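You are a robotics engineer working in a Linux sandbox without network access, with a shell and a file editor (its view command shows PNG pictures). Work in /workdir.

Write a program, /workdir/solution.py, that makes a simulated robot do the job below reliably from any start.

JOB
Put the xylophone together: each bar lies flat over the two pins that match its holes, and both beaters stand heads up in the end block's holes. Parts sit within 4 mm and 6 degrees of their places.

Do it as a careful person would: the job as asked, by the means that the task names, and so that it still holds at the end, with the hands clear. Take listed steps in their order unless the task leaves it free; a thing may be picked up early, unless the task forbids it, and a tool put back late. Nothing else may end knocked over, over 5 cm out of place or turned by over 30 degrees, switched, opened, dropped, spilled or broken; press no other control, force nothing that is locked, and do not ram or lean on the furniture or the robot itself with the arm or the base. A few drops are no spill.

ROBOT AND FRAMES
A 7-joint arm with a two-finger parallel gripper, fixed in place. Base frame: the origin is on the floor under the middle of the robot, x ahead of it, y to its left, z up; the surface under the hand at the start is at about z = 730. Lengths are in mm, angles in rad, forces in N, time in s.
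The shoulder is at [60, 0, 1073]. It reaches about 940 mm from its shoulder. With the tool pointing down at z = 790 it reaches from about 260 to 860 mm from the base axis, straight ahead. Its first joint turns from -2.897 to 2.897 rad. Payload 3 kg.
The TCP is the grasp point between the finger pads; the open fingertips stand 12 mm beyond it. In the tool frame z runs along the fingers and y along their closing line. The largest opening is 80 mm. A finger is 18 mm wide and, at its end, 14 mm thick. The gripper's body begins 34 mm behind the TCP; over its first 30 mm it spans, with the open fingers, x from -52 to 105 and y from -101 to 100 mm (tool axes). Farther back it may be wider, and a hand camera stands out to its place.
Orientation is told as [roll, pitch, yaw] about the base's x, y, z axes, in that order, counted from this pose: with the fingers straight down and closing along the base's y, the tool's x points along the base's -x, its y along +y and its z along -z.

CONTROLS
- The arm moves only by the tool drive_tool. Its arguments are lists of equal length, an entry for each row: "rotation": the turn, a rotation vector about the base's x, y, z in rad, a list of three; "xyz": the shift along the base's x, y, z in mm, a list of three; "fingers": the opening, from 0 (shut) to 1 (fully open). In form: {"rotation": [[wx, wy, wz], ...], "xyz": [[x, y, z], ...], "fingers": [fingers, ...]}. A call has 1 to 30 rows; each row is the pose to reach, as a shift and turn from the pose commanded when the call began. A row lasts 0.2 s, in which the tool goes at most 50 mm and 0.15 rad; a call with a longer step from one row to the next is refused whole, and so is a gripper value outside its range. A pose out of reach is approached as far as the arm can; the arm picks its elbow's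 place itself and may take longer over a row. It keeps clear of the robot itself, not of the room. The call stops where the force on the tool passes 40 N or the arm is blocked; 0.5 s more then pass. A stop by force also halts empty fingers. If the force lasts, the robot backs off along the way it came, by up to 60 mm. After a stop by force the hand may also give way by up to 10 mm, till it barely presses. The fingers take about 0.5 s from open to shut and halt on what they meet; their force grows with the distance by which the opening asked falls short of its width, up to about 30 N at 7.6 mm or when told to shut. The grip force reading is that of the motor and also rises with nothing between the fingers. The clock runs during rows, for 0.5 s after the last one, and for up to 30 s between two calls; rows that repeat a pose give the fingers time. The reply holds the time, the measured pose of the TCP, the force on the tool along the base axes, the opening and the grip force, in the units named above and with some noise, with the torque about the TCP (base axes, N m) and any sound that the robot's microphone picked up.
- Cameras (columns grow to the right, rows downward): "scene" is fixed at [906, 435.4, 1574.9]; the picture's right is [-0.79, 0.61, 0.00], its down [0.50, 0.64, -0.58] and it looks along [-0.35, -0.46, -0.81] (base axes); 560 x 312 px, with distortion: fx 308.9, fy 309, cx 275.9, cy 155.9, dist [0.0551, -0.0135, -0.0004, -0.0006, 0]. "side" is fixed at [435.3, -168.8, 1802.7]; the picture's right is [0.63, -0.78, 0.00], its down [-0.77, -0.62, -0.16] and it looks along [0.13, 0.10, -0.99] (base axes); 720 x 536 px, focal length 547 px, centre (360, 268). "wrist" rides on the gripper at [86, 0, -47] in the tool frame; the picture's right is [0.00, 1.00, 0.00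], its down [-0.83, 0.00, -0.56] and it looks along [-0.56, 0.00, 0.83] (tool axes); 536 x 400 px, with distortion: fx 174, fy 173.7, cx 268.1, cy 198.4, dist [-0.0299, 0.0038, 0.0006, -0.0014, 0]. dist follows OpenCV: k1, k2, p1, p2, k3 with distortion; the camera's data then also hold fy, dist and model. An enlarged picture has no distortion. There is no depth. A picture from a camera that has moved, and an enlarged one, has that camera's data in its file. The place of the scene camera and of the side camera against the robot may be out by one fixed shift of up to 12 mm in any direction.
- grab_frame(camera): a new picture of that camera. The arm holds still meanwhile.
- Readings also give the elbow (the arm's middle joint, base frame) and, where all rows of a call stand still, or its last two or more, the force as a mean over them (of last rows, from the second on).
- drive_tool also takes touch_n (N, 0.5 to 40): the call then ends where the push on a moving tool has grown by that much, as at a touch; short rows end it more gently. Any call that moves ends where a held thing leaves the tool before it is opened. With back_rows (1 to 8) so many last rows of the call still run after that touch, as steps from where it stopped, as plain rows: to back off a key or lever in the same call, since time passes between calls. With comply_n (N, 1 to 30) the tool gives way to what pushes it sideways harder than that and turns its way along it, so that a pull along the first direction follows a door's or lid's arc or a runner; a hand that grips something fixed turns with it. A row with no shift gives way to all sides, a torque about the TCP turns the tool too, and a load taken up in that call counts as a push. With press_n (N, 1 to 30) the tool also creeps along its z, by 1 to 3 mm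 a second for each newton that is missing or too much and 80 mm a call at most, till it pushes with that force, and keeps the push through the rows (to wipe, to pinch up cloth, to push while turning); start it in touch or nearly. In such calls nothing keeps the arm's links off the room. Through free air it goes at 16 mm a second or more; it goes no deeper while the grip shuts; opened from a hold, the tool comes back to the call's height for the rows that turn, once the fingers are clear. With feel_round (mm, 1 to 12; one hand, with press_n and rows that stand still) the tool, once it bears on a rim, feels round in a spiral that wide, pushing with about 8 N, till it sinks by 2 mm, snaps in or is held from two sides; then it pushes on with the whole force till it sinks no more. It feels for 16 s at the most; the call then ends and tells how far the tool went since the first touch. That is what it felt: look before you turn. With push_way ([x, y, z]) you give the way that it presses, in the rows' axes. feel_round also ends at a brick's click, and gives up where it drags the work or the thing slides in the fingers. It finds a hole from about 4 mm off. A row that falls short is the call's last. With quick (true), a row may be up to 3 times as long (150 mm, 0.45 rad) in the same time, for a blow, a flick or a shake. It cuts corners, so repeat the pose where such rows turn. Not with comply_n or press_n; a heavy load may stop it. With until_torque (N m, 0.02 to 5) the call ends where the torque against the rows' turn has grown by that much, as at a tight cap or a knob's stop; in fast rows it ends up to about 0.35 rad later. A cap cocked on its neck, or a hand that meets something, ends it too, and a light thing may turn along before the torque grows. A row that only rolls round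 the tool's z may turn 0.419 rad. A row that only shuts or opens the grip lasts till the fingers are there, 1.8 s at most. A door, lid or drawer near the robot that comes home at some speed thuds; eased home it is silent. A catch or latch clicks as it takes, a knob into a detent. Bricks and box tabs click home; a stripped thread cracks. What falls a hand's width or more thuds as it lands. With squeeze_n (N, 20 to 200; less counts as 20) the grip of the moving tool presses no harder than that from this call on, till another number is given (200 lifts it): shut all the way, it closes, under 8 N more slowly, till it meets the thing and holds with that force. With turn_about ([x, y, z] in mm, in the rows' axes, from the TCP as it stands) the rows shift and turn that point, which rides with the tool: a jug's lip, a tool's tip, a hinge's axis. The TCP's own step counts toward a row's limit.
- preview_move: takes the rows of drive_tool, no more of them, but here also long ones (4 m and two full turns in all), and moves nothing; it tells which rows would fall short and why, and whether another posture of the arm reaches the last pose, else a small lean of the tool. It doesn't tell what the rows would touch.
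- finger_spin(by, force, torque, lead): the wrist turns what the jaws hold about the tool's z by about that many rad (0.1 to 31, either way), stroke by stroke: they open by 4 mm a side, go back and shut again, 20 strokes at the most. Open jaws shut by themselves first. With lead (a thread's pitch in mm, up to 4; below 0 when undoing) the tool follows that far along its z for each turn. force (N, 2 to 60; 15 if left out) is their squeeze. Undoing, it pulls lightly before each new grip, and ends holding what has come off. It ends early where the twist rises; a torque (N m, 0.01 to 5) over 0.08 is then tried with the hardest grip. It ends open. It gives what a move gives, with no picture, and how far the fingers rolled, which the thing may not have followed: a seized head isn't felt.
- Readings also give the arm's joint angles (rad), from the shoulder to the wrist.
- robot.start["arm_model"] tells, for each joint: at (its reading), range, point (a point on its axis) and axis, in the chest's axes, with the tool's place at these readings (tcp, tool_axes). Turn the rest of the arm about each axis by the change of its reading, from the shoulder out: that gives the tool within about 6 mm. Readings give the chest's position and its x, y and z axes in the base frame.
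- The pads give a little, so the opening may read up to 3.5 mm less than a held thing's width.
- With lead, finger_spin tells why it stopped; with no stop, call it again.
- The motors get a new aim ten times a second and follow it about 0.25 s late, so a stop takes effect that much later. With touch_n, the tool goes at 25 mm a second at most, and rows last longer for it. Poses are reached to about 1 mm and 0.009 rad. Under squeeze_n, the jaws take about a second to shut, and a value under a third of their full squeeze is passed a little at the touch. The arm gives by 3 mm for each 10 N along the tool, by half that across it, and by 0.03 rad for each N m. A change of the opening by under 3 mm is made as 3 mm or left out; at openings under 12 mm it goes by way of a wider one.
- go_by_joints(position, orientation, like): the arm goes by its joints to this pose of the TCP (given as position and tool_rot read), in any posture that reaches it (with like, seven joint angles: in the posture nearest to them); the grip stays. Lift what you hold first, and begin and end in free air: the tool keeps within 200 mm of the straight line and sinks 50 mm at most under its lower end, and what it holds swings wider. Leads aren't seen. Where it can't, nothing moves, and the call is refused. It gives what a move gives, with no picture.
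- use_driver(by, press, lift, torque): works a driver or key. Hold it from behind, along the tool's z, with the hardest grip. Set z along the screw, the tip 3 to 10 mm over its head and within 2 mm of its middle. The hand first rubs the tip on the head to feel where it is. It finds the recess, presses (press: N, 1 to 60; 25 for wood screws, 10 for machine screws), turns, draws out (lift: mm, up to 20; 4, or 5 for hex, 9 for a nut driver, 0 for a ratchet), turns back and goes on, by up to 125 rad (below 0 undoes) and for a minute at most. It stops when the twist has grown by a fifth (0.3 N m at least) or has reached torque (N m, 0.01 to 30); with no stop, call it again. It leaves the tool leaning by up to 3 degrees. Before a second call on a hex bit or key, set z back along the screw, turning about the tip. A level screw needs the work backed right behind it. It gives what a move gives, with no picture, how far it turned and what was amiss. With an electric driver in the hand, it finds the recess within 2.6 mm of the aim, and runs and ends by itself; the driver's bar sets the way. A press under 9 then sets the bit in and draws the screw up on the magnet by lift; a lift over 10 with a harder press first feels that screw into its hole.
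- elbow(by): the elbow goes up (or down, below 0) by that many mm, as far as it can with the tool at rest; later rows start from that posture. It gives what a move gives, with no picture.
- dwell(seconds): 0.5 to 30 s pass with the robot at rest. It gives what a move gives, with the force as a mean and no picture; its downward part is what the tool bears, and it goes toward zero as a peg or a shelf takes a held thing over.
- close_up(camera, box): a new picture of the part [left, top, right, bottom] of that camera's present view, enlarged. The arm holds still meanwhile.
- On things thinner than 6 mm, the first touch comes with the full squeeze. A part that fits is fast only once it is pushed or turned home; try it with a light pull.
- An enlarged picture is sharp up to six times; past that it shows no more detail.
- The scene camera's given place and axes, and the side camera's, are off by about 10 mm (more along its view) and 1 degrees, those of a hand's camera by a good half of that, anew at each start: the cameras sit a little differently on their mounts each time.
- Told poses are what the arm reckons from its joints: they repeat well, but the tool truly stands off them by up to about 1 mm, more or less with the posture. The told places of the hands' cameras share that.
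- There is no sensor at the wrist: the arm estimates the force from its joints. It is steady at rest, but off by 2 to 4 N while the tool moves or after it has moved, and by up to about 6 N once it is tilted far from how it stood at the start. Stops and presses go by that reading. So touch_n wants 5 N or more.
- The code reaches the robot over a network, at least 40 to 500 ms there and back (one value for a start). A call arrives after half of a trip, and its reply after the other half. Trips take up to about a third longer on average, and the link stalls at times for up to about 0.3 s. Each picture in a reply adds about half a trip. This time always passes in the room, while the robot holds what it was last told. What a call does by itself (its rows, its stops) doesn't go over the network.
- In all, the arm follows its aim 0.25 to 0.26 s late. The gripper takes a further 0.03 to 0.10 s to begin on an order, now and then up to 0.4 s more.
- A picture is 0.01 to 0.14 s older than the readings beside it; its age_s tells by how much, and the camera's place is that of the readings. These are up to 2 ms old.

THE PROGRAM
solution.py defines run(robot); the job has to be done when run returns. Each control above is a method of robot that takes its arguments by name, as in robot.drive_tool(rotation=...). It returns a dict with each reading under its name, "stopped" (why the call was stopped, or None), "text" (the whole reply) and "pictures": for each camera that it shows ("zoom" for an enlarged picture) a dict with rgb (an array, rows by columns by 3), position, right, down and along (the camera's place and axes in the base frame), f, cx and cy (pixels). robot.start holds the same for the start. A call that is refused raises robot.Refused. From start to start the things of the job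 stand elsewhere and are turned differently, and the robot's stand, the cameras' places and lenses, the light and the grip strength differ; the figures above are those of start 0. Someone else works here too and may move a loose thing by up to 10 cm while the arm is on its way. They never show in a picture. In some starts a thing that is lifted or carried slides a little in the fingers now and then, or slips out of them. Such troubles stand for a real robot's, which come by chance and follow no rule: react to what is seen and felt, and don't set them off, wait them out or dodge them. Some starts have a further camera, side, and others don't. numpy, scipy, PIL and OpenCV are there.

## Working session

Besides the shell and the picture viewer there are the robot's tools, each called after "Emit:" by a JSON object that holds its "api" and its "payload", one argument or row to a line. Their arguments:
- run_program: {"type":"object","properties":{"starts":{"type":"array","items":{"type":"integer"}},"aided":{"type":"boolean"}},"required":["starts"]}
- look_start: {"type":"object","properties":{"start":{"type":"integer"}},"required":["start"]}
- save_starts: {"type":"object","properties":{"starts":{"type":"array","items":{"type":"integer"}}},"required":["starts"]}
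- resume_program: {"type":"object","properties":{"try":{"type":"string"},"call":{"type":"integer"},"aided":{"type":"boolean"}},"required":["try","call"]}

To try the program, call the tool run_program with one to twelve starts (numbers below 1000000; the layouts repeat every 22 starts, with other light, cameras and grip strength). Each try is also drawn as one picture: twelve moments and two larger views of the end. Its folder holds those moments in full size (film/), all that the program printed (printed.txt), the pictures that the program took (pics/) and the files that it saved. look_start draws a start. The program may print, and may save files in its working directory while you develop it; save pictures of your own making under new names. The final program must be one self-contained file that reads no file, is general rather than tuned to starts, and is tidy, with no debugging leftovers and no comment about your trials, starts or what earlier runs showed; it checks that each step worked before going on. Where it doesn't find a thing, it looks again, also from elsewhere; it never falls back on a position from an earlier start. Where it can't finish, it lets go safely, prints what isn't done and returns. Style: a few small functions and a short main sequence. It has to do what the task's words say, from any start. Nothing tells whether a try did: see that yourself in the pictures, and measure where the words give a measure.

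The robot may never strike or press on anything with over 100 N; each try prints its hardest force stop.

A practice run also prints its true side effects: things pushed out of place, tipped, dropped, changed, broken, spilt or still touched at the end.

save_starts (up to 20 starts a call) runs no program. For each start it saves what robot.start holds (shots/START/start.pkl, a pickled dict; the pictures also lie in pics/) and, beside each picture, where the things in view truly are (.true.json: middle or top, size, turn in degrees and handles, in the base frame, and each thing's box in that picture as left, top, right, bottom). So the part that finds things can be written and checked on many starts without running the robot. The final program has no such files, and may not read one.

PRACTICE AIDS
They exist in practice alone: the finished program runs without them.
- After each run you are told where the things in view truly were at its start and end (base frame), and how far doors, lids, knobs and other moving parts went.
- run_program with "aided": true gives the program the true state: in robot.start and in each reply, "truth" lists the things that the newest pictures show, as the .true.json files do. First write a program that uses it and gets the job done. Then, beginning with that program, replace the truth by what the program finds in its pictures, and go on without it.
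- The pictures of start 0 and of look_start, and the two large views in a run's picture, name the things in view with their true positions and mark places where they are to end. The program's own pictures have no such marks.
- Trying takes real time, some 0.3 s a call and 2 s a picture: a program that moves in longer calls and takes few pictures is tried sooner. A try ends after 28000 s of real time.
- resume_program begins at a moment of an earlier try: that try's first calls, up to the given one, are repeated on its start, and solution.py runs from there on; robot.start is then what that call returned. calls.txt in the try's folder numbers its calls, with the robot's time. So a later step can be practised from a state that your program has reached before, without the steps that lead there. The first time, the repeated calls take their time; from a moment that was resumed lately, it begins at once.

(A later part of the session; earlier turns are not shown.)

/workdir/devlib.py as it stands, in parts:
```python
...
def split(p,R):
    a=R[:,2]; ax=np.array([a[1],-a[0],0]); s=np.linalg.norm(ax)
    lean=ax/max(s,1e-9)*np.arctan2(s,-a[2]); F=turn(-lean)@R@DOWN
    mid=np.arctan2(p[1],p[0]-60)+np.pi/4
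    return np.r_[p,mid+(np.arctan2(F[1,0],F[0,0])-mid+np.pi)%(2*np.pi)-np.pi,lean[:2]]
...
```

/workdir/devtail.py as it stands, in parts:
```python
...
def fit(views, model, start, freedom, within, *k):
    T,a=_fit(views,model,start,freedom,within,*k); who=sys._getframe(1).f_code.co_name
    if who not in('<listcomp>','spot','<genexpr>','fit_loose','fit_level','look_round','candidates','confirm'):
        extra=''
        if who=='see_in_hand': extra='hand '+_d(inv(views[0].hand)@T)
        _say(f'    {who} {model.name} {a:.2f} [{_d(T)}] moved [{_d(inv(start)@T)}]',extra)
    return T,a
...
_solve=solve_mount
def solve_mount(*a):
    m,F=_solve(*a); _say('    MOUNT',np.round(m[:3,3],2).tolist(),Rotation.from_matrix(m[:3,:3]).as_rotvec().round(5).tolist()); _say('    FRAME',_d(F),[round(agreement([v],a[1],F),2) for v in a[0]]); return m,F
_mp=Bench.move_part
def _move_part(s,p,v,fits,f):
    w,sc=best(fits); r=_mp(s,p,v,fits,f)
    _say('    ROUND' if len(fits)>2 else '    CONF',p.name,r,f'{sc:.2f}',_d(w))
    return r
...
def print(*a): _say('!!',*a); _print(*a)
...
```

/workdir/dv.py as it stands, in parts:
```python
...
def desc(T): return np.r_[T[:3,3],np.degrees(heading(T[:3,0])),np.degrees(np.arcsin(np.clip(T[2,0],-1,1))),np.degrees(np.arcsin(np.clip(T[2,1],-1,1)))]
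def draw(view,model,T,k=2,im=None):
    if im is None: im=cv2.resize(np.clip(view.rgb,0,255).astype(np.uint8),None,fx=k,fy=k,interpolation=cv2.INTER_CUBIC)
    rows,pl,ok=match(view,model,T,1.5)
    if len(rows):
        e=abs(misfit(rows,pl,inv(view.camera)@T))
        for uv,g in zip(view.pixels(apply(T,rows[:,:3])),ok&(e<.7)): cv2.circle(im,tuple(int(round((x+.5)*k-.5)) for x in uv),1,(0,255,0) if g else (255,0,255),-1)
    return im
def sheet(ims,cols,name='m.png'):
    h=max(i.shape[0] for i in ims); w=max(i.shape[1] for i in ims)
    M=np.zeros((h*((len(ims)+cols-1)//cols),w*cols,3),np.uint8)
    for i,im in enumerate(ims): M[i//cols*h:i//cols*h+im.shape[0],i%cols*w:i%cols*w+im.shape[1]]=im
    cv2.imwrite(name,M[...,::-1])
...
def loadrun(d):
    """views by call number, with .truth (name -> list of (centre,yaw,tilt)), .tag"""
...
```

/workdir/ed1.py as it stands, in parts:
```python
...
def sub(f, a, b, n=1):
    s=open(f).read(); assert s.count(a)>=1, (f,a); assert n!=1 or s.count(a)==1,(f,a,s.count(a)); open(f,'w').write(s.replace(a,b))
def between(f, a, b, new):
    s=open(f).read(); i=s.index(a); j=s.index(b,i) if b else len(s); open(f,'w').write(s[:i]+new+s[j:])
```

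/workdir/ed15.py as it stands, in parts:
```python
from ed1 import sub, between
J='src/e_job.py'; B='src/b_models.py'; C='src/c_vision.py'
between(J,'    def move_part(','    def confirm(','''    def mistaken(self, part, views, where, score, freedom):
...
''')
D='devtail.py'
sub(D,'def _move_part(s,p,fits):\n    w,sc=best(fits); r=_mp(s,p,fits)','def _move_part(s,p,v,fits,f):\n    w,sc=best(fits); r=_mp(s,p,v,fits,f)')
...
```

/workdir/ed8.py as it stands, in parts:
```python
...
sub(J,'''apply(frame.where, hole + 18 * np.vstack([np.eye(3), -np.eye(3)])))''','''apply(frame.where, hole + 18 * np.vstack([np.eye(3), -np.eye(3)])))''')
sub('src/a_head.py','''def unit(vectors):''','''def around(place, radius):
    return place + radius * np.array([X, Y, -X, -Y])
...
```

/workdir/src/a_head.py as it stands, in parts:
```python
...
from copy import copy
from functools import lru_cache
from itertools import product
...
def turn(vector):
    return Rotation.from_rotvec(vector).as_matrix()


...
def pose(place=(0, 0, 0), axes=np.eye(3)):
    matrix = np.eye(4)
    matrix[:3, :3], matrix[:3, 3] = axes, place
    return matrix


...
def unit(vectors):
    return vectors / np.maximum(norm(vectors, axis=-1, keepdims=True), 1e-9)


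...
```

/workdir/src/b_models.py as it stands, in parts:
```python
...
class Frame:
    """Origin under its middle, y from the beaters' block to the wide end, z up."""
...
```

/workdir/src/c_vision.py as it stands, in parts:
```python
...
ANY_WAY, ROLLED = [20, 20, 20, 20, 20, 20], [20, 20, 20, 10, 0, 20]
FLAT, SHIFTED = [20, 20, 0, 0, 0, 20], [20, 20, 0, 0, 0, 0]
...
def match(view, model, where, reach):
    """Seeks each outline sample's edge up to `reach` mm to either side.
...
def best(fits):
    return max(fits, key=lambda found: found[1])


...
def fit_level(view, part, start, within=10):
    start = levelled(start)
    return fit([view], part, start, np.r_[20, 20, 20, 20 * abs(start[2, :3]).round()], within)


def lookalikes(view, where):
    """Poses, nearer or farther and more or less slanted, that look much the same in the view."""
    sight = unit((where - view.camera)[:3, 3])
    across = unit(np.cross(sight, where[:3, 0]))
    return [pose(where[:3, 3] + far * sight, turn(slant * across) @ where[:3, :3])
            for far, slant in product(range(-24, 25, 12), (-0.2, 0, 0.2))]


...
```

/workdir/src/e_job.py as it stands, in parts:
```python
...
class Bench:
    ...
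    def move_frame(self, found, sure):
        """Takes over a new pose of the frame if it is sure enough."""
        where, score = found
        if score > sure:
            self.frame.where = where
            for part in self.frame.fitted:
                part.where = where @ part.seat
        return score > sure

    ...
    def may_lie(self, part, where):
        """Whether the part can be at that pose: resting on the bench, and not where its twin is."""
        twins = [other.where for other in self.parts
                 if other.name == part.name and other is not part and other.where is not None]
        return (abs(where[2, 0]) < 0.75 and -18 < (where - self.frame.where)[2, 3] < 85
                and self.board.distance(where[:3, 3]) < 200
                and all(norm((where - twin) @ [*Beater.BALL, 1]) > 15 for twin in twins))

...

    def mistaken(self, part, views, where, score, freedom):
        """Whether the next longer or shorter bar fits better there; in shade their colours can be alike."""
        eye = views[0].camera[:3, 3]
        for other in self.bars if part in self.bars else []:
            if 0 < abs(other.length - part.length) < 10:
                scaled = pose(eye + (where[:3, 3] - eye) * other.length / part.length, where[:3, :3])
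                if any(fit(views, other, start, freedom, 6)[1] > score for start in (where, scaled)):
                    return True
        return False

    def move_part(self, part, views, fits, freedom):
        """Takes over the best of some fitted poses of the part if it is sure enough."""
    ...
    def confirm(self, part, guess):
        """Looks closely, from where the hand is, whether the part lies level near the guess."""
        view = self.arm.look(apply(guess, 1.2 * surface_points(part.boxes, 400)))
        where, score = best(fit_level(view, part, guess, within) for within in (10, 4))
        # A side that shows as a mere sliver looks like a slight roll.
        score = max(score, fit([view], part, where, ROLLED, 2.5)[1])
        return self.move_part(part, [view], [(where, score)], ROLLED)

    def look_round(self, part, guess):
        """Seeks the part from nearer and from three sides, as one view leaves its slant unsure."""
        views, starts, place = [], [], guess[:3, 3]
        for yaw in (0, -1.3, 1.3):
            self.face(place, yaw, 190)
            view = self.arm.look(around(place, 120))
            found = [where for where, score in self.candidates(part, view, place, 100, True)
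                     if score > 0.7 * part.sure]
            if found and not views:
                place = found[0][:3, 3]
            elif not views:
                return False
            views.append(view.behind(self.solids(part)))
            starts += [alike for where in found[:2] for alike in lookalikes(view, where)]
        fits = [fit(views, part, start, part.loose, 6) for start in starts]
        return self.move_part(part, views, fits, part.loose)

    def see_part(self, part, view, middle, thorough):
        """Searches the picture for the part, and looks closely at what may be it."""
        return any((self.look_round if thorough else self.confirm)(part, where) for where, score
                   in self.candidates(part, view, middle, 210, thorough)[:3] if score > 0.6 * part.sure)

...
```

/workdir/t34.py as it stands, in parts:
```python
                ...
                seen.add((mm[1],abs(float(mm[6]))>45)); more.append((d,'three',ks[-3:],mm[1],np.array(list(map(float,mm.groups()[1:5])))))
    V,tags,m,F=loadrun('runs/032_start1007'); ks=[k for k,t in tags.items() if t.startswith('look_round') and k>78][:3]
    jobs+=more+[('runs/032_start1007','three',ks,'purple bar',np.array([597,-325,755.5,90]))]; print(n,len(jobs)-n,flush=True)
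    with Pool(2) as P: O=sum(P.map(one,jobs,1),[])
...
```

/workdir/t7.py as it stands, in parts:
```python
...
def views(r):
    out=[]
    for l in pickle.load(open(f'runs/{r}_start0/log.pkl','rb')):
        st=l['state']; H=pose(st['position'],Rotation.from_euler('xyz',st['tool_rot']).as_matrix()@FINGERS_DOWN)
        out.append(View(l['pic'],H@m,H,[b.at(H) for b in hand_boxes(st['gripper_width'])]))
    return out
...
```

```bash
cd /workdir && cat > ed16.py <<'E'
from ed1 import sub, between
J='src/e_job.py'; B='src/b_models.py'; C='src/c_vision.py'
between(J,'    def mistaken(','        part.where = where\n        self.frame.fitted.discard','''    def move_part(self, part, fits, refit):
        """Takes over the best of some fitted poses of the part if it is sure enough.

        As colours can be alike in the shade, `refit` tries the next longer and shorter bar there.
        """
        where, score = best((where, score * self.may_lie(part, where)) for where, score in fits)
        rivals = [bar for bar in self.bars if part in self.bars and 0 < abs(bar.length - part.length) < 10]
        if score < part.sure or any(refit(rival, where)[1] > score for rival in rivals):
            return False
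''')
between(J,'        where, score = best(fit_level(view, part, guess, within)','    def look_round(','''        return self.move_part(part, [fit_resting(view, part, guess)], partial(fit_resting, view))

''')
sub(J,'''        views, starts, place = [], [], guess[:3, 3]''','''        views, guesses, place = [], [], guess[:3, 3]''')
between(J,'            starts += [alike','    def see_part(','''            guesses += [(view, where) for where in found[:2]]
        fits = [fit_slanted(views, view, part, where) for view, where in guesses]
        return self.move_part(part, fits, partial(fit_slanted, views, views[0]))

''')
between(C,'def lookalikes(','def solve_mount(','''def lookalikes(view, where, fars, slants):
    """Poses, nearer or farther and more or less slanted, that look much the same in the view."""
    sight = unit((where - view.camera)[:3, 3])
    across = unit(np.cross(sight, where[:3, 0]))
    return [pose(where[:3, 3] + far * sight, turn(slant * across) @ where[:3, :3])
            for far, slant in product(fars, slants)]


def fit_resting(view, part, guess):
    """Fits a part that lies level. A side that shows as a mere sliver may pass for a slight roll."""
    where, score = best(fit_level(view, part, start, within) for within in (10, 4)
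                        for start in lookalikes(view, guess, (0, -20, 20), (0, -0.1, 0.1)))
    return where, max(score, fit([view], part, where, ROLLED, 2.5)[1])


def fit_slanted(views, view, part, guess):
    """Fits a part that may lie anyhow, from a guess that was made in one of the views."""
    return best(fit(views, part, start, part.loose, 6)
                for start in lookalikes(view, guess, range(-24, 25, 12), (0, -0.2, 0.2)))


''')
sub('src/a_head.py','from functools import lru_cache','from functools import lru_cache, partial')
D='devtail.py'
sub(D,'def _move_part(s,p,v,fits,f):\n    w,sc=best(fits); r=_mp(s,p,v,fits,f)','def _move_part(s,p,fits,f):\n    w,sc=best(fits); r=_mp(s,p,fits,f)')
sub(D,"'    ROUND' if len(fits)>2 else","'    ROUND' if f.func is fit_slanted else")
sub(D,"'candidates','confirm')","'candidates','fit_resting')")
E
python ed16.py; sed -i 's/(0, -20, 20), (0, -0.1, 0.1)))/(0, -20, 20), [0]))/' src/c_vision.py
sed -i "s/and k>78\]\[:3\]/and k>100][:3]/; s/jobs+=more+/jobs+=more[::3]+/" t34.py; time OMP_NUM_THREADS=1 timeout 570 python t34.py
```

```text
42 8
one own ok 42 42 wrong accepted 0 66
three own ok 8 8 wrong accepted 0 12
real	2m59.488s
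user	5m19.370s
sys	0m0.893s
```

```bash
cd /workdir && cat > t36.py <<'E'
import glob,re,collections,numpy as np,sys
D=collections.defaultdict(list)
for d in sorted(sum((glob.glob('runs/'+p) for p in sys.argv[1:]),[])):
    tag=''; last={}
    for l in open(d+'/trace.txt'):
        m=re.match(r'(\d+) look (\S+)',l)
        if m: tag='<'.join(m[2].split('<')[:2]); k=m[1]
        m=re.match(r' +(see_frame|spot|look|see_in_hand|see_in_seat|CONF|ROUND) (frame|hole|beater|\w+ bar) (?:True |False )?(\d\.\d+)',l)
        if m:
            key=(m[1],m[2].split()[-1],tag if m[2]=='frame' or m[1]=='CONF' else ''); last[key,k]=max(last.get((key,k),0),float(m[3]))
    for (key,k),s in last.items(): D[key].append((s,d[5:]+':'+k))
for key,v in sorted(D.items()):
    v.sort(); print(' '.join(key)[:52].ljust(52),len(v),'med',v[len(v)//2][0],'p10',v[len(v)//10][0],'|',' '.join(f'{s}@{w.replace("_start","/")}' for s,w in v[:4]))
E
python t36.py '025*' '026*' '027*' '032_start50' '032_start2034'; grep -h FRAME runs/02[2-7]*/trace.txt runs/032*/trace.txt | sed 's/.*\[//; s/\]//' | awk -F', ' '{m=1; for(i=1;i<=NF;i++) if($i<m) m=$i; printf "%d:%.2f ",NF,m}'
```

```text
CONF bar confirm<                                    48 med 0.98 p10 0.79 | 0.7@027/21:31 0.72@032/2034:32 0.78@027/6:34 0.79@027/1:31
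CONF bar confirm<hover_over                          48 med 0.97 p10 0.92 | 0.9@027/21:38 0.91@027/1:38 0.91@027/4:39 0.91@032/2034:39
CONF beater confirm<                                 12 med 0.79 p10 0.75 | 0.75@032/2034:36 0.75@032/50:35 0.77@027/1:35 0.77@027/4:29
CONF beater confirm<hover_over                       12 med 0.94 p10 0.88 | 0.85@032/50:162 0.88@027/4:480 0.88@032/2034:180 0.9@027/4:549
ROUND bar                                            68 med 0.96 p10 0.87 | 0.82@025/16:105 0.84@025/16:121 0.84@027/1:196 0.85@027/4:252
ROUND beater                                         15 med 0.79 p10 0.63 | 0.56@026/50:44 0.63@027/1:378 0.69@026/50:191 0.69@027/4:523
look hole                                            66 med 1.0 p10 1.0 | 0.57@026/50:202 0.88@027/21:635 0.9@027/21:704 0.92@027/21:701
see_frame frame check<fit_part                       36 med 0.86 p10 0.64 | 0.5@027/4:438 0.51@027/4:441 0.61@027/4:444 0.64@026/119:231
see_frame frame find_frame_again<inspect             21 med 0.85 p10 0.7 | 0.64@026/37:204 0.7@026/37:206 0.7@026/37:234 0.71@026/119:190
see_frame frame find_frame_again<line_up             1 med 0.21 p10 0.21 | 0.21@026/50:205
see_frame frame line_up<seat_bar                     129 med 0.88 p10 0.82 | 0.75@032/2034:123 0.77@026/37:71 0.78@032/50:103 0.79@026/39:128
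see_in_hand bar                                      129 med 0.99 p10 0.93 | 0.84@026/37:45 0.85@027/21:616 0.87@032/2034:45 0.9@026/119:97
see_in_hand beater                                   77 med 0.94 p10 0.76 | 0.72@027/4:595 0.73@025/16:327 0.73@027/4:621 0.74@026/119:206
see_in_seat bar                                      328 med 0.94 p10 0.51 | 0@025/14:50 0@025/14:53 0@025/14:56 0@025/14:59
see_in_seat beater                                   101 med 0.96 p10 0.66 | 0@026/119:229 0@026/50:235 0@026/50:270 0.29@025/14:305
spot frame calibrate<get_bearings                    128 med 0.87 p10 0.76 | 0.58@026/37:5 0.59@026/37:8 0.62@032/50:8 0.63@032/2034:9
spot frame find_frame<get_bearings                   16 med 0.9 p10 0.78 | 0.74@032/2034:4 0.78@026/37:3 0.8@026/50:3 0.8@032/50:3
spot frame find_frame_again<inspect                  1 med 0.64 p10 0.64 | 0.64@026/37:204
spot frame find_frame_again<line_up                  1 med 0.94 p10 0.94 | 0.94@026/50:205
7:0.82 8:0.71 8:0.76 8:0.79 8:0.81 7:0.77 8:0.80 8:0.75 8:0.77 7:0.77 8:0.76 6:0.67 8:0.80 8:0.77 8:0.76 7:0.80 8:0.73 8:0.75 8:0.78 7:0.76 8:0.75 8:0.80 8:0.79 7:0.73 7:0.73 
```

```bash
cd /workdir && sed -n 1,34p runs/026_start37/trace.txt | grep -E 'spot|look|MOUNT|FRAME' | paste - - | sed 's/look [a-z_<>]*//' | cut -c1-150; cat > t37.py <<'E'
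from dv import *
ims=[]
for d,k,fitted in(('026_start37',5,0),('026_start37',8,0),('026_start37',204,1),('032_start50',8,0)):
    V,tags,m,F=loadrun('runs/'+d); fr=Frame()
    if fitted: fr.fitted=set(BARL)
    W,s=fit([V[k]],fr,F,ANY_WAY if not fitted else FLAT,2.5); print(d,k,tags[k],round(s,2),desc(inv(F)@W)); ims.append(draw(V[k],fr,W,1.4))
sheet(ims,2)
E
python t37.py
```

```text
1  481	3 look find_frame<get_bearings<<module> 161
    spot frame 0.78 [620.4 -87.0 737.9 0.1 -1.0 -0.2]	5  199
    spot frame 0.58 [633.0 -84.5 743.4 0.1 -0.6 0.8]	8  275
    spot frame 0.59 [623.6 -86.8 732.5 0.1 -0.2 -2.3]	10  196
    spot frame 0.89 [622.8 -87.0 739.4 0.1 -1.1 -0.5]	12  193
    spot frame 0.89 [624.3 -88.2 737.1 -0.3 -0.7 -0.7]	14  219
    spot frame 0.91 [622.2 -87.1 740.9 0.3 -0.8 -0.5]	16  192
    spot frame 0.90 [623.7 -86.7 740.3 0.1 -0.8 -0.6]	18  271
    spot frame 0.77 [622.6 -86.9 743.0 -0.2 -0.8 -0.3]	21  204
    spot frame 0.81 [622.0 -75.8 739.3 0.0 -0.1 1.0]	    MOUNT [83.93, 5.45, -47.81] [-0.4842, -0.47529, 1.5258]
    FRAME 627.6 -81.2 741.4 -0.2 0.0 0.0 [0.86, 0.76, 0.84, 0.89, 0.67, 0.75]	23  161
026_start37 5 calibrate<get_bearings<<module> 0.69 [ 0.83  0.16  0.28 -0.1   0.1  -0.17]
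026_start37 8 calibrate<get_bearings<<module> 0.76 [ 0.48  0.07  0.21 -0.06  0.03 -0.17]
026_start37 204 find_frame_again<inspect<<module> 0.63 [ 0.54 -0.74  0.    0.16  0.    0.  ]
032_start50 8 calibrate<get_bearings<_run 0.75 [ 0.11  0.04 -0.14 -0.02  0.02 -0.18]
```

View /workdir/m.png

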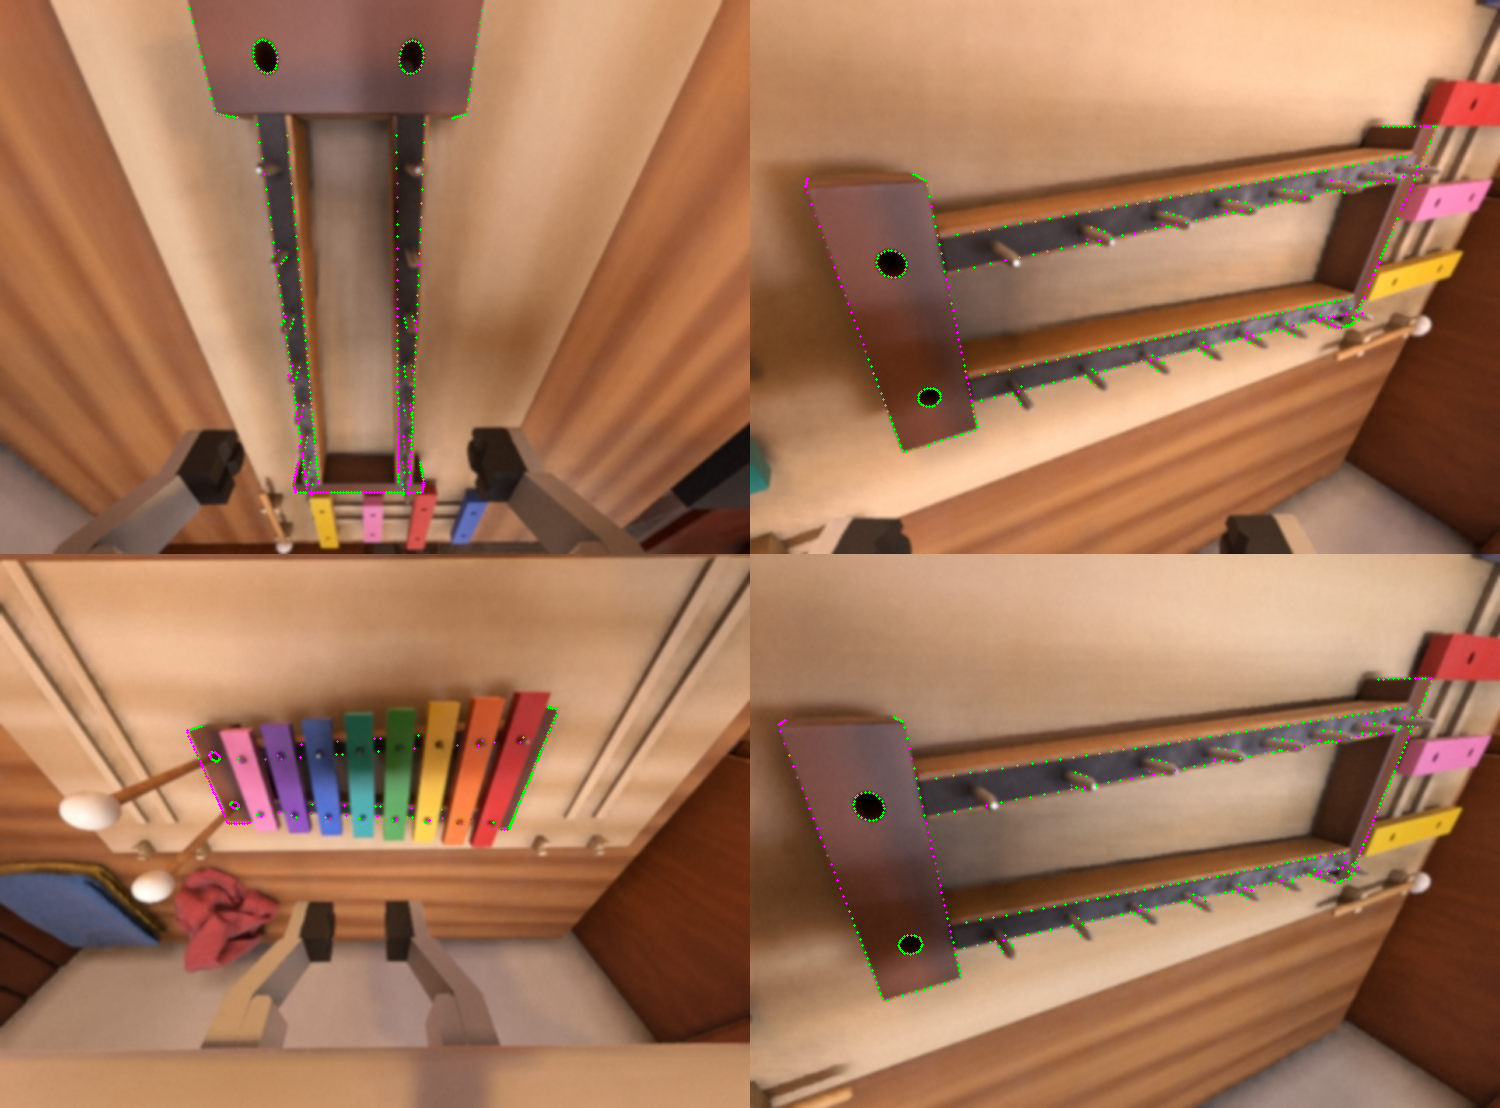

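```bash
cd /workdir && cat mk.sh && wc -l src/*.py && cat src/a_head.py src/b_models.py
```

```text
#!/bin/bash
cd /workdir; cat src/*.py > solution.py; [ "$1" = final ] || cat devtail.py >> solution.py; python -c "import ast;ast.parse(open('solution.py').read())"; wc -l solution.py
   90 src/a_head.py
  246 src/b_models.py
  248 src/c_vision.py
  151 src/d_arm.py
  696 src/e_job.py
 1431 total
"""Puts the xylophone together.

Every part is found by fitting its outline to pictures of the hand camera, whose mount is
first calibrated on the xylophone's frame. Lengths are in mm, poses are 4x4 matrices.
"""
from contextlib import suppress
from copy import copy
from functools import lru_cache, partial
from itertools import product

import cv2
import numpy as np
from numpy.linalg import inv, norm
from scipy.ndimage import gaussian_filter1d, maximum_filter1d
from scipy.optimize import least_squares
from scipy.spatial.transform import Rotation

X, Y, Z = np.eye(3)
TABLE = 730.0
SHOULDER = np.array([60.0, 0.0, 1073.0])
FINGERTIP = 12.0                    # how far the fingers stand beyond the TCP
FINGERS_DOWN = np.diag([-1.0, 1.0, -1.0])
UPRIGHT = np.c_[Z, -Y, X]


class Trouble(Exception):
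    """A step did not work."""


class Impasse(Trouble):
    """A step cannot be begun as things stand."""


# ---------------------------------------------------------------- geometry

def turn(vector):
    return Rotation.from_rotvec(vector).as_matrix()


def turn_between(a, b):
    """The rotation vector, in the base frame, that takes pose a's axes to pose b's."""
    return Rotation.from_matrix(b[:3, :3] @ a[:3, :3].T).as_rotvec()


def pose(place=(0, 0, 0), axes=np.eye(3)):
    matrix = np.eye(4)
    matrix[:3, :3], matrix[:3, 3] = axes, place
    return matrix


def step(six):
    """A small motion from a shift in mm and a turn in hundredths of a radian."""
    return pose(six[:3], turn(six[3:] / 100))


def about(point, motion):
    """The same motion, with its turn made about the point."""
    return pose(point) @ motion @ pose(-point)


def apply(matrix, points):
    return np.asarray(points, float) @ matrix[:3, :3].T + matrix[:3, 3]


def raised(matrix, by):
    return pose(by * Z) @ matrix


def levelled(where):
    """The nearest pose that has x level and one of the other axes upright."""
    roll = np.pi / 2 * round(np.arctan2(where[2, 1], where[2, 2]) / (np.pi / 2))
    return pose(where[:3, 3], turn(heading(where[:3, 0]) * Z) @ turn(roll * X))


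def around(place, radius):
    return place + radius * np.array([X, Y, -X, -Y])


def unit(vectors):
    return vectors / np.maximum(norm(vectors, axis=-1, keepdims=True), 1e-9)


def heading(vector):
    return np.arctan2(vector[1], vector[0])


def wrap(angle):
    return (angle + np.pi) % (2 * np.pi) - np.pi


# ---------------------------------------------------------------- the parts' shapes
# An outline has a row for each sample: its place, the edge's direction, the way out of
# the shape, and what the inside looks like.

PLAIN, DARK, OWN = 0, 1, 2


def samples(places, along, out, inside):
    count = len(places)
    return np.c_[places, np.broadcast_to(along, (count, 3)),
                 np.broadcast_to(out, (count, 3)), np.full(count, inside)]


def line(a, b, out, inside, every=3.0):
    count = max(int(norm(b - a) / every), 2)
    places = a + np.outer((np.arange(count) + 0.5) / count, b - a)
    return samples(places, unit(b - a), out, inside)


def ring(centre, axis, radius, inside, count=16):
    first = unit(np.cross(axis, X if abs(axis[0]) < 0.9 else Y))
    angle = np.arange(count)[:, None] * 2 * np.pi / count
    out = np.cos(angle) * first + np.sin(angle) * np.cross(axis, first)
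    return samples(centre + radius * out, np.cross(axis, out), out, inside)


def rod(a, b, radius, eye, every=3.0):
    """The two flanks of a round rod as the eye sees them."""
    axis = unit(b - a)
    sight = (eye - a) - (eye - a) @ axis * axis
    sine = min(radius / max(norm(sight), 1e-6), 1.0)
    flanks = [sine * unit(sight) + side * np.sqrt(1 - sine ** 2) * np.cross(axis, unit(sight))
              for side in (-1, 1)]
    return np.vstack([line(a + radius * out, b + radius * out, out, PLAIN, every)
                      for out in flanks])


class Box:
    def __init__(self, size, where):
        self.half, self.where = np.asarray(size, float) / 2, where

    def at(self, matrix):
        return Box(2 * self.half, matrix @ self.where)

    def outline(self, eye, inside):
        """Samples of the edges that part a face in view from one that is turned away."""
        eye, axes, rows = apply(inv(self.where), eye), np.eye(3), []
        for a, b, c in ((0, 1, 2), (1, 2, 0), (2, 0, 1)):
            for sb, sc in ((1, 1), (1, -1), (-1, 1), (-1, -1)):
                if (sb * eye[b] > self.half[b]) != (sc * eye[c] > self.half[c]):
                    out = sb * axes[b] + sc * axes[c]
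                    ends = [apply(self.where, (out + s * axes[a]) * self.half) for s in (-1, 1)]
                    rows.append(line(*ends, self.where[:3, :3] @ unit(out), inside))
        return np.vstack(rows) if rows else np.zeros((0, 10))

    def hides(self, eye, points, margin=0.5):
        back = inv(self.where)
        eye, half = apply(back, eye), self.half + margin
        sight = apply(back, points) - eye + 1e-9
        low, high = (-half - eye) / sight, (half - eye) / sight
        enters, leaves = np.minimum(low, high).max(-1), np.maximum(low, high).min(-1)
        return (enters < leaves) & (enters < 1) & (leaves > 0)

    def distance(self, points):
        return norm(np.maximum(abs(apply(inv(self.where), points)) - self.half, 0), axis=-1)


def surface_points(boxes, every=20):
    points = []
    for box in boxes:
        ticks = [np.linspace(-h, h, int(2 * h / every) + 2) for h in box.half]
        points.append(apply(box.where, np.stack(np.meshgrid(*ticks), -1).reshape(-1, 3)))
    return np.vstack(points)


def darkness(rgb):
    return -2.5 * np.log(rgb[..., 0] + 10)


def share(hits, among, least):
    """The share of hits among some samples, of which there should be at least so many."""
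    return hits[among].sum() / max(among.sum(), least)


# A model tells its boxes, its outline, the tone that sets it off, and the score from which a fit
# is `sure`; for the search, the height of its face, the grain in mm, the turns to try and the ways
# it `rests`. `where` is its pose as last seen. A part also has its `seat` on the frame, the `slack`
# allowed there, and its freedom when loose, gripped and seated: how far each way to move (shifts
# along x, y, z, then turns about them) is left to the pictures. Seated, it `leans` about its `pivot`.
# It is best taken at x = `grip`, and holds the fingers apart by something between its `widths`.
# At first it lies on its `supports`: the rails of a rack, or a cradle.

class Frame:
    """Origin under its middle, y from the beaters' block to the wide end, z up."""
    name, where = "frame", None
    FELT, PIN_TOP, BLOCK_TOP, HOLE_DEPTH = 40.2, 64.0, 37.7, 28.0
    SLOTS = -121.4 + 37.0 * np.arange(8)            # the pairs of pins along y
    SPANS = 60.2 + 4.44 * np.arange(8)              # from pin to pin in each pair
    HOLES = np.array([[28.0, -157.0, BLOCK_TOP], [-28.0, -157.0, BLOCK_TOP]])
    HOLE_RADIUS, PIN_RADIUS, FELT_WIDTH = 4.55, 2.4, 11.6
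    ENDS = (104.8, 33.6, BLOCK_TOP, -157.0), (134.5, 17.2, BLOCK_TOP, 165.3)
    face, grain, turns = 39.0, 3.0, np.radians(np.arange(0, 360, 2))
    sure = 0.66
    tone = staticmethod(darkness)

    def __init__(self):
        self.ends = [Box(end[:3], pose([0, end[3], end[2] / 2])) for end in self.ENDS]
        slope = (self.SPANS[1] - self.SPANS[0]) / 2 / (self.SLOTS[1] - self.SLOTS[0])
        middle = self.SPANS.mean() / 2, self.SLOTS.mean()
        rails = [pose([s * middle[0], middle[1], 0], turn(-s * slope * Z)) for s in (-1, 1)]
        self.felts = [Box((self.FELT_WIDTH, 292, 2), raised(r, self.FELT - 1)) for r in rails]
        self.wood = self.ends + [Box((14, 296, 38), raised(r, 19)) for r in rails]
        self.pins = [np.array([s * span / 2, y, self.FELT])
                     for y, span in zip(self.SLOTS, self.SPANS) for s in (-1, 1)]
        height = self.PIN_TOP - self.FELT
        self.boxes = self.wood + [Box((5, 5, height), pose(pin + height / 2 * Z)) for pin in self.pins]
        self.fitted = set()                         # the parts that are on it

    def outline(self, eye):
        ends = np.vstack([box.outline(eye, DARK) for box in self.ends])
        felts = np.vstack([box.outline(eye, DARK) for box in self.felts])
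        rows = [ends[ends[:, 2] > 12], felts[abs(felts[:, 4]) > 0.9][::2]]
        rows += [ring(hole, Z, self.HOLE_RADIUS, DARK, 24) for hole in self.HOLES]
        rows += [rod(pin + 5 * Z, pin + 19 * Z, self.PIN_RADIUS, eye, 4)
                 for pin in self.pins if norm((eye - pin)[:2]) > 0.4 * (eye - pin)[2]]
        rows = np.vstack(rows)
        hidden = [box.hides(eye, rows[:, :3], -0.7) for box in self.wood]
        hidden += [box.at(part.seat).hides(eye, rows[:, :3], 1.2)
                   for part in self.fitted for box in part.boxes]
        return rows[~np.any(hidden, axis=0)]

    def score(self, hits, rows, colours):
        return hits.mean()


class Hole:
    """One of the end block's holes, in the frame's axes."""
    name, sure = "hole", 0.6
    tone, score = staticmethod(darkness), Frame.score

    def __init__(self, centre):
        self.centre = centre

    def outline(self, eye):
        return ring(self.centre, Z, Frame.HOLE_RADIUS, DARK, 90)


class Bar:
    """Origin in its middle, x along it, z through its holes."""
    where = None
    WIDTH, THICK, HOLE_RADIUS = 25.0, 12.7, 3.6
    face, grain, turns = THICK / 2, 1.5, np.radians(np.arange(0, 180, 3))
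    rests = [pose(), pose(axes=turn(np.pi / 2 * X))]
    sure, sure_seated, slack = 0.68, 0.68, 4.5
    loose, gripped, seated = [20, 20, 20, 10, 20, 20], [20, 1, 20, 0, 20, 0.3], [20, 20, 0, 0, 0, 20]
    pivot, leans = np.zeros(3), [np.zeros(3)]
    grip, widths = 0.0, (10, 29)
    supports = [Box((12, 60, 7), pose([x, 0, -9.9])) for x in (-20, 20)]

    def __init__(self, colour, length, hue, hue_range, saturation):
        self.name, self.length, self.span = colour + " bar", length, 0.555 * length
        self.hue, self.hue_range, self.saturation = hue, hue_range, saturation
        self.boxes = [Box((length, self.WIDTH, self.THICK), pose())]
        pins = np.argmin(abs(Frame.SPANS - self.span))
        self.seat = pose([0, Frame.SLOTS[pins], Frame.FELT + self.THICK / 2])

    def tone(self, rgb):
        hue, saturation, _ = cv2.split(cv2.cvtColor(np.float32(rgb / 255), cv2.COLOR_RGB2HSV))
        off = ((hue - self.hue + 180) % 360 - 180) / self.hue_range
        return np.exp(-off ** 2 / 2) * np.clip((saturation - self.saturation) / 0.2, 0, 1)

    def section(self, axes):
        """Its width between fingers with those axes, and how high both of its sides rise."""
        corners = np.array(list(product([0], (-1, 1), (-1, 1)))) * self.boxes[0].half
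        _, across, down = (corners @ self.where[:3, :3].T @ axes).T
        return np.ptp(across), -max(down[across < 0].min(), down[across > 0].min())

    def outline(self, eye):
        top = np.sign(eye[2]) * self.THICK / 2 * Z
        holes = [ring(top + s * self.span / 2 * X, Z, self.HOLE_RADIUS, DARK)
                 for s in (-1, 1) if abs(eye[2]) > 0.3 * norm(eye)]
        return np.vstack([self.boxes[0].outline(eye, OWN)] + holes)

    def score(self, hits, rows, colours):
        """The outline has to fit, the ends and holes in particular; a strange colour counts against it."""
        colour = min(1.5 * share(self.tone(colours[None])[0], rows[:, 9] == OWN, 1), 1) ** 0.12
        return colour * min(hits.mean(), 0.3 + share(hits, abs(rows[:, 3]) < 0.9, 12))


class Beater:
    """Origin in its middle, x from the handle's end to the head."""
    name, where, seat = "beater", None, None
    LENGTH, WIDTH, THICK, HEAD = 159.2, 7.9, 7.9, 11.0
    LEANING = 3.3                                   # the most that its middle may stand off the hole's
    TIP, BALL = -LENGTH / 2 * X, (LENGTH / 2 - HEAD) * X
    face, grain, turns = 0.0, 1.5, np.radians(np.arange(0, 360, 2))
    rests = [pose()]
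    sure, sure_seated, slack = 0.55, 0.36, 8.0
    loose, gripped, seated = [20, 20, 20, 0, 20, 20], [20, 1, 6, 0, 4, 0.1], [0.3, 0, 0, 0, 20, 20]
    pivot, leans = TIP + 11 * X, list(product([0], (0, -0.04, 0.04), (0, -0.04, 0.04)))
    grip, widths = 14.4, (5, 9)
    supports = [Box((10, 22, 24), pose([x, 0, -8])) for x in (-34.6, 49.4)]
    boxes = [Box((LENGTH, WIDTH, WIDTH), pose()), Box([2 * HEAD] * 3, pose(BALL))]

    @staticmethod
    def tone(rgb):
        return 2.5 * np.log(rgb.min(-1) + 20)

    def section(self, axes):
        return self.WIDTH, 0.0

    def outline(self, eye):
        sight, sine = unit(eye - self.BALL), min(self.HEAD / norm(eye - self.BALL), 1)
        ball = ring(self.BALL + sine * self.HEAD * sight, sight,
                    self.HEAD * np.sqrt(1 - sine ** 2), OWN, 48)
        shaft = rod(self.TIP + 2 * X, self.BALL - self.HEAD * X, self.WIDTH / 2, eye)
        shaft = shaft[unit(eye - shaft[:, :3]) @ sight < np.sqrt(1 - sine ** 2)]
        end = ring(self.TIP, X, self.WIDTH / 2 - 0.4, PLAIN)
        end = end[end[:, 6:9] @ unit(eye * [0, 1, 1]) * np.sign(eye[0] - self.TIP[0]) > 0.5]
        end[:, 6:9] = -X
        return np.vstack([ball, shaft, end])

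    def score(self, hits, rows, colours):
        """Both the shaft and the head have to fit."""
        return min(share(hits, rows[:, 9] == kind, 24) for kind in (PLAIN, OWN))


# colour, length, hue, its range, the least saturation
BARS = [("pink", 109, 340, 17, 0.15), ("purple", 117, 291, 18, 0.25), ("blue", 125, 229, 13, 0.22),
        ("teal", 133, 174, 16, 0.2), ("green", 141, 110, 20, 0.15), ("yellow", 149, 42, 6, 0.45),
        ("orange", 157, 16.5, 4.5, 0.5), ("red", 165, 2, 6, 0.4)]


def corners(thing):
    return apply(thing.where, surface_points(thing.boxes, 400))


def hand_boxes(opening):
    """The ridge of the gripper's body, and its fingers, in the tool frame."""
    boxes = [Box((18, 204, 70), pose([0, 0, -69]))]
    for side in (-1, 1):
        boxes.append(Box((18, 14, 19), pose([0, side * (opening / 2 + 7), FINGERTIP - 9.5])))
        boxes.append(Box((21, 21, 28), pose([0, side * (opening / 2 + 18.5), -21])))
    return boxes
```

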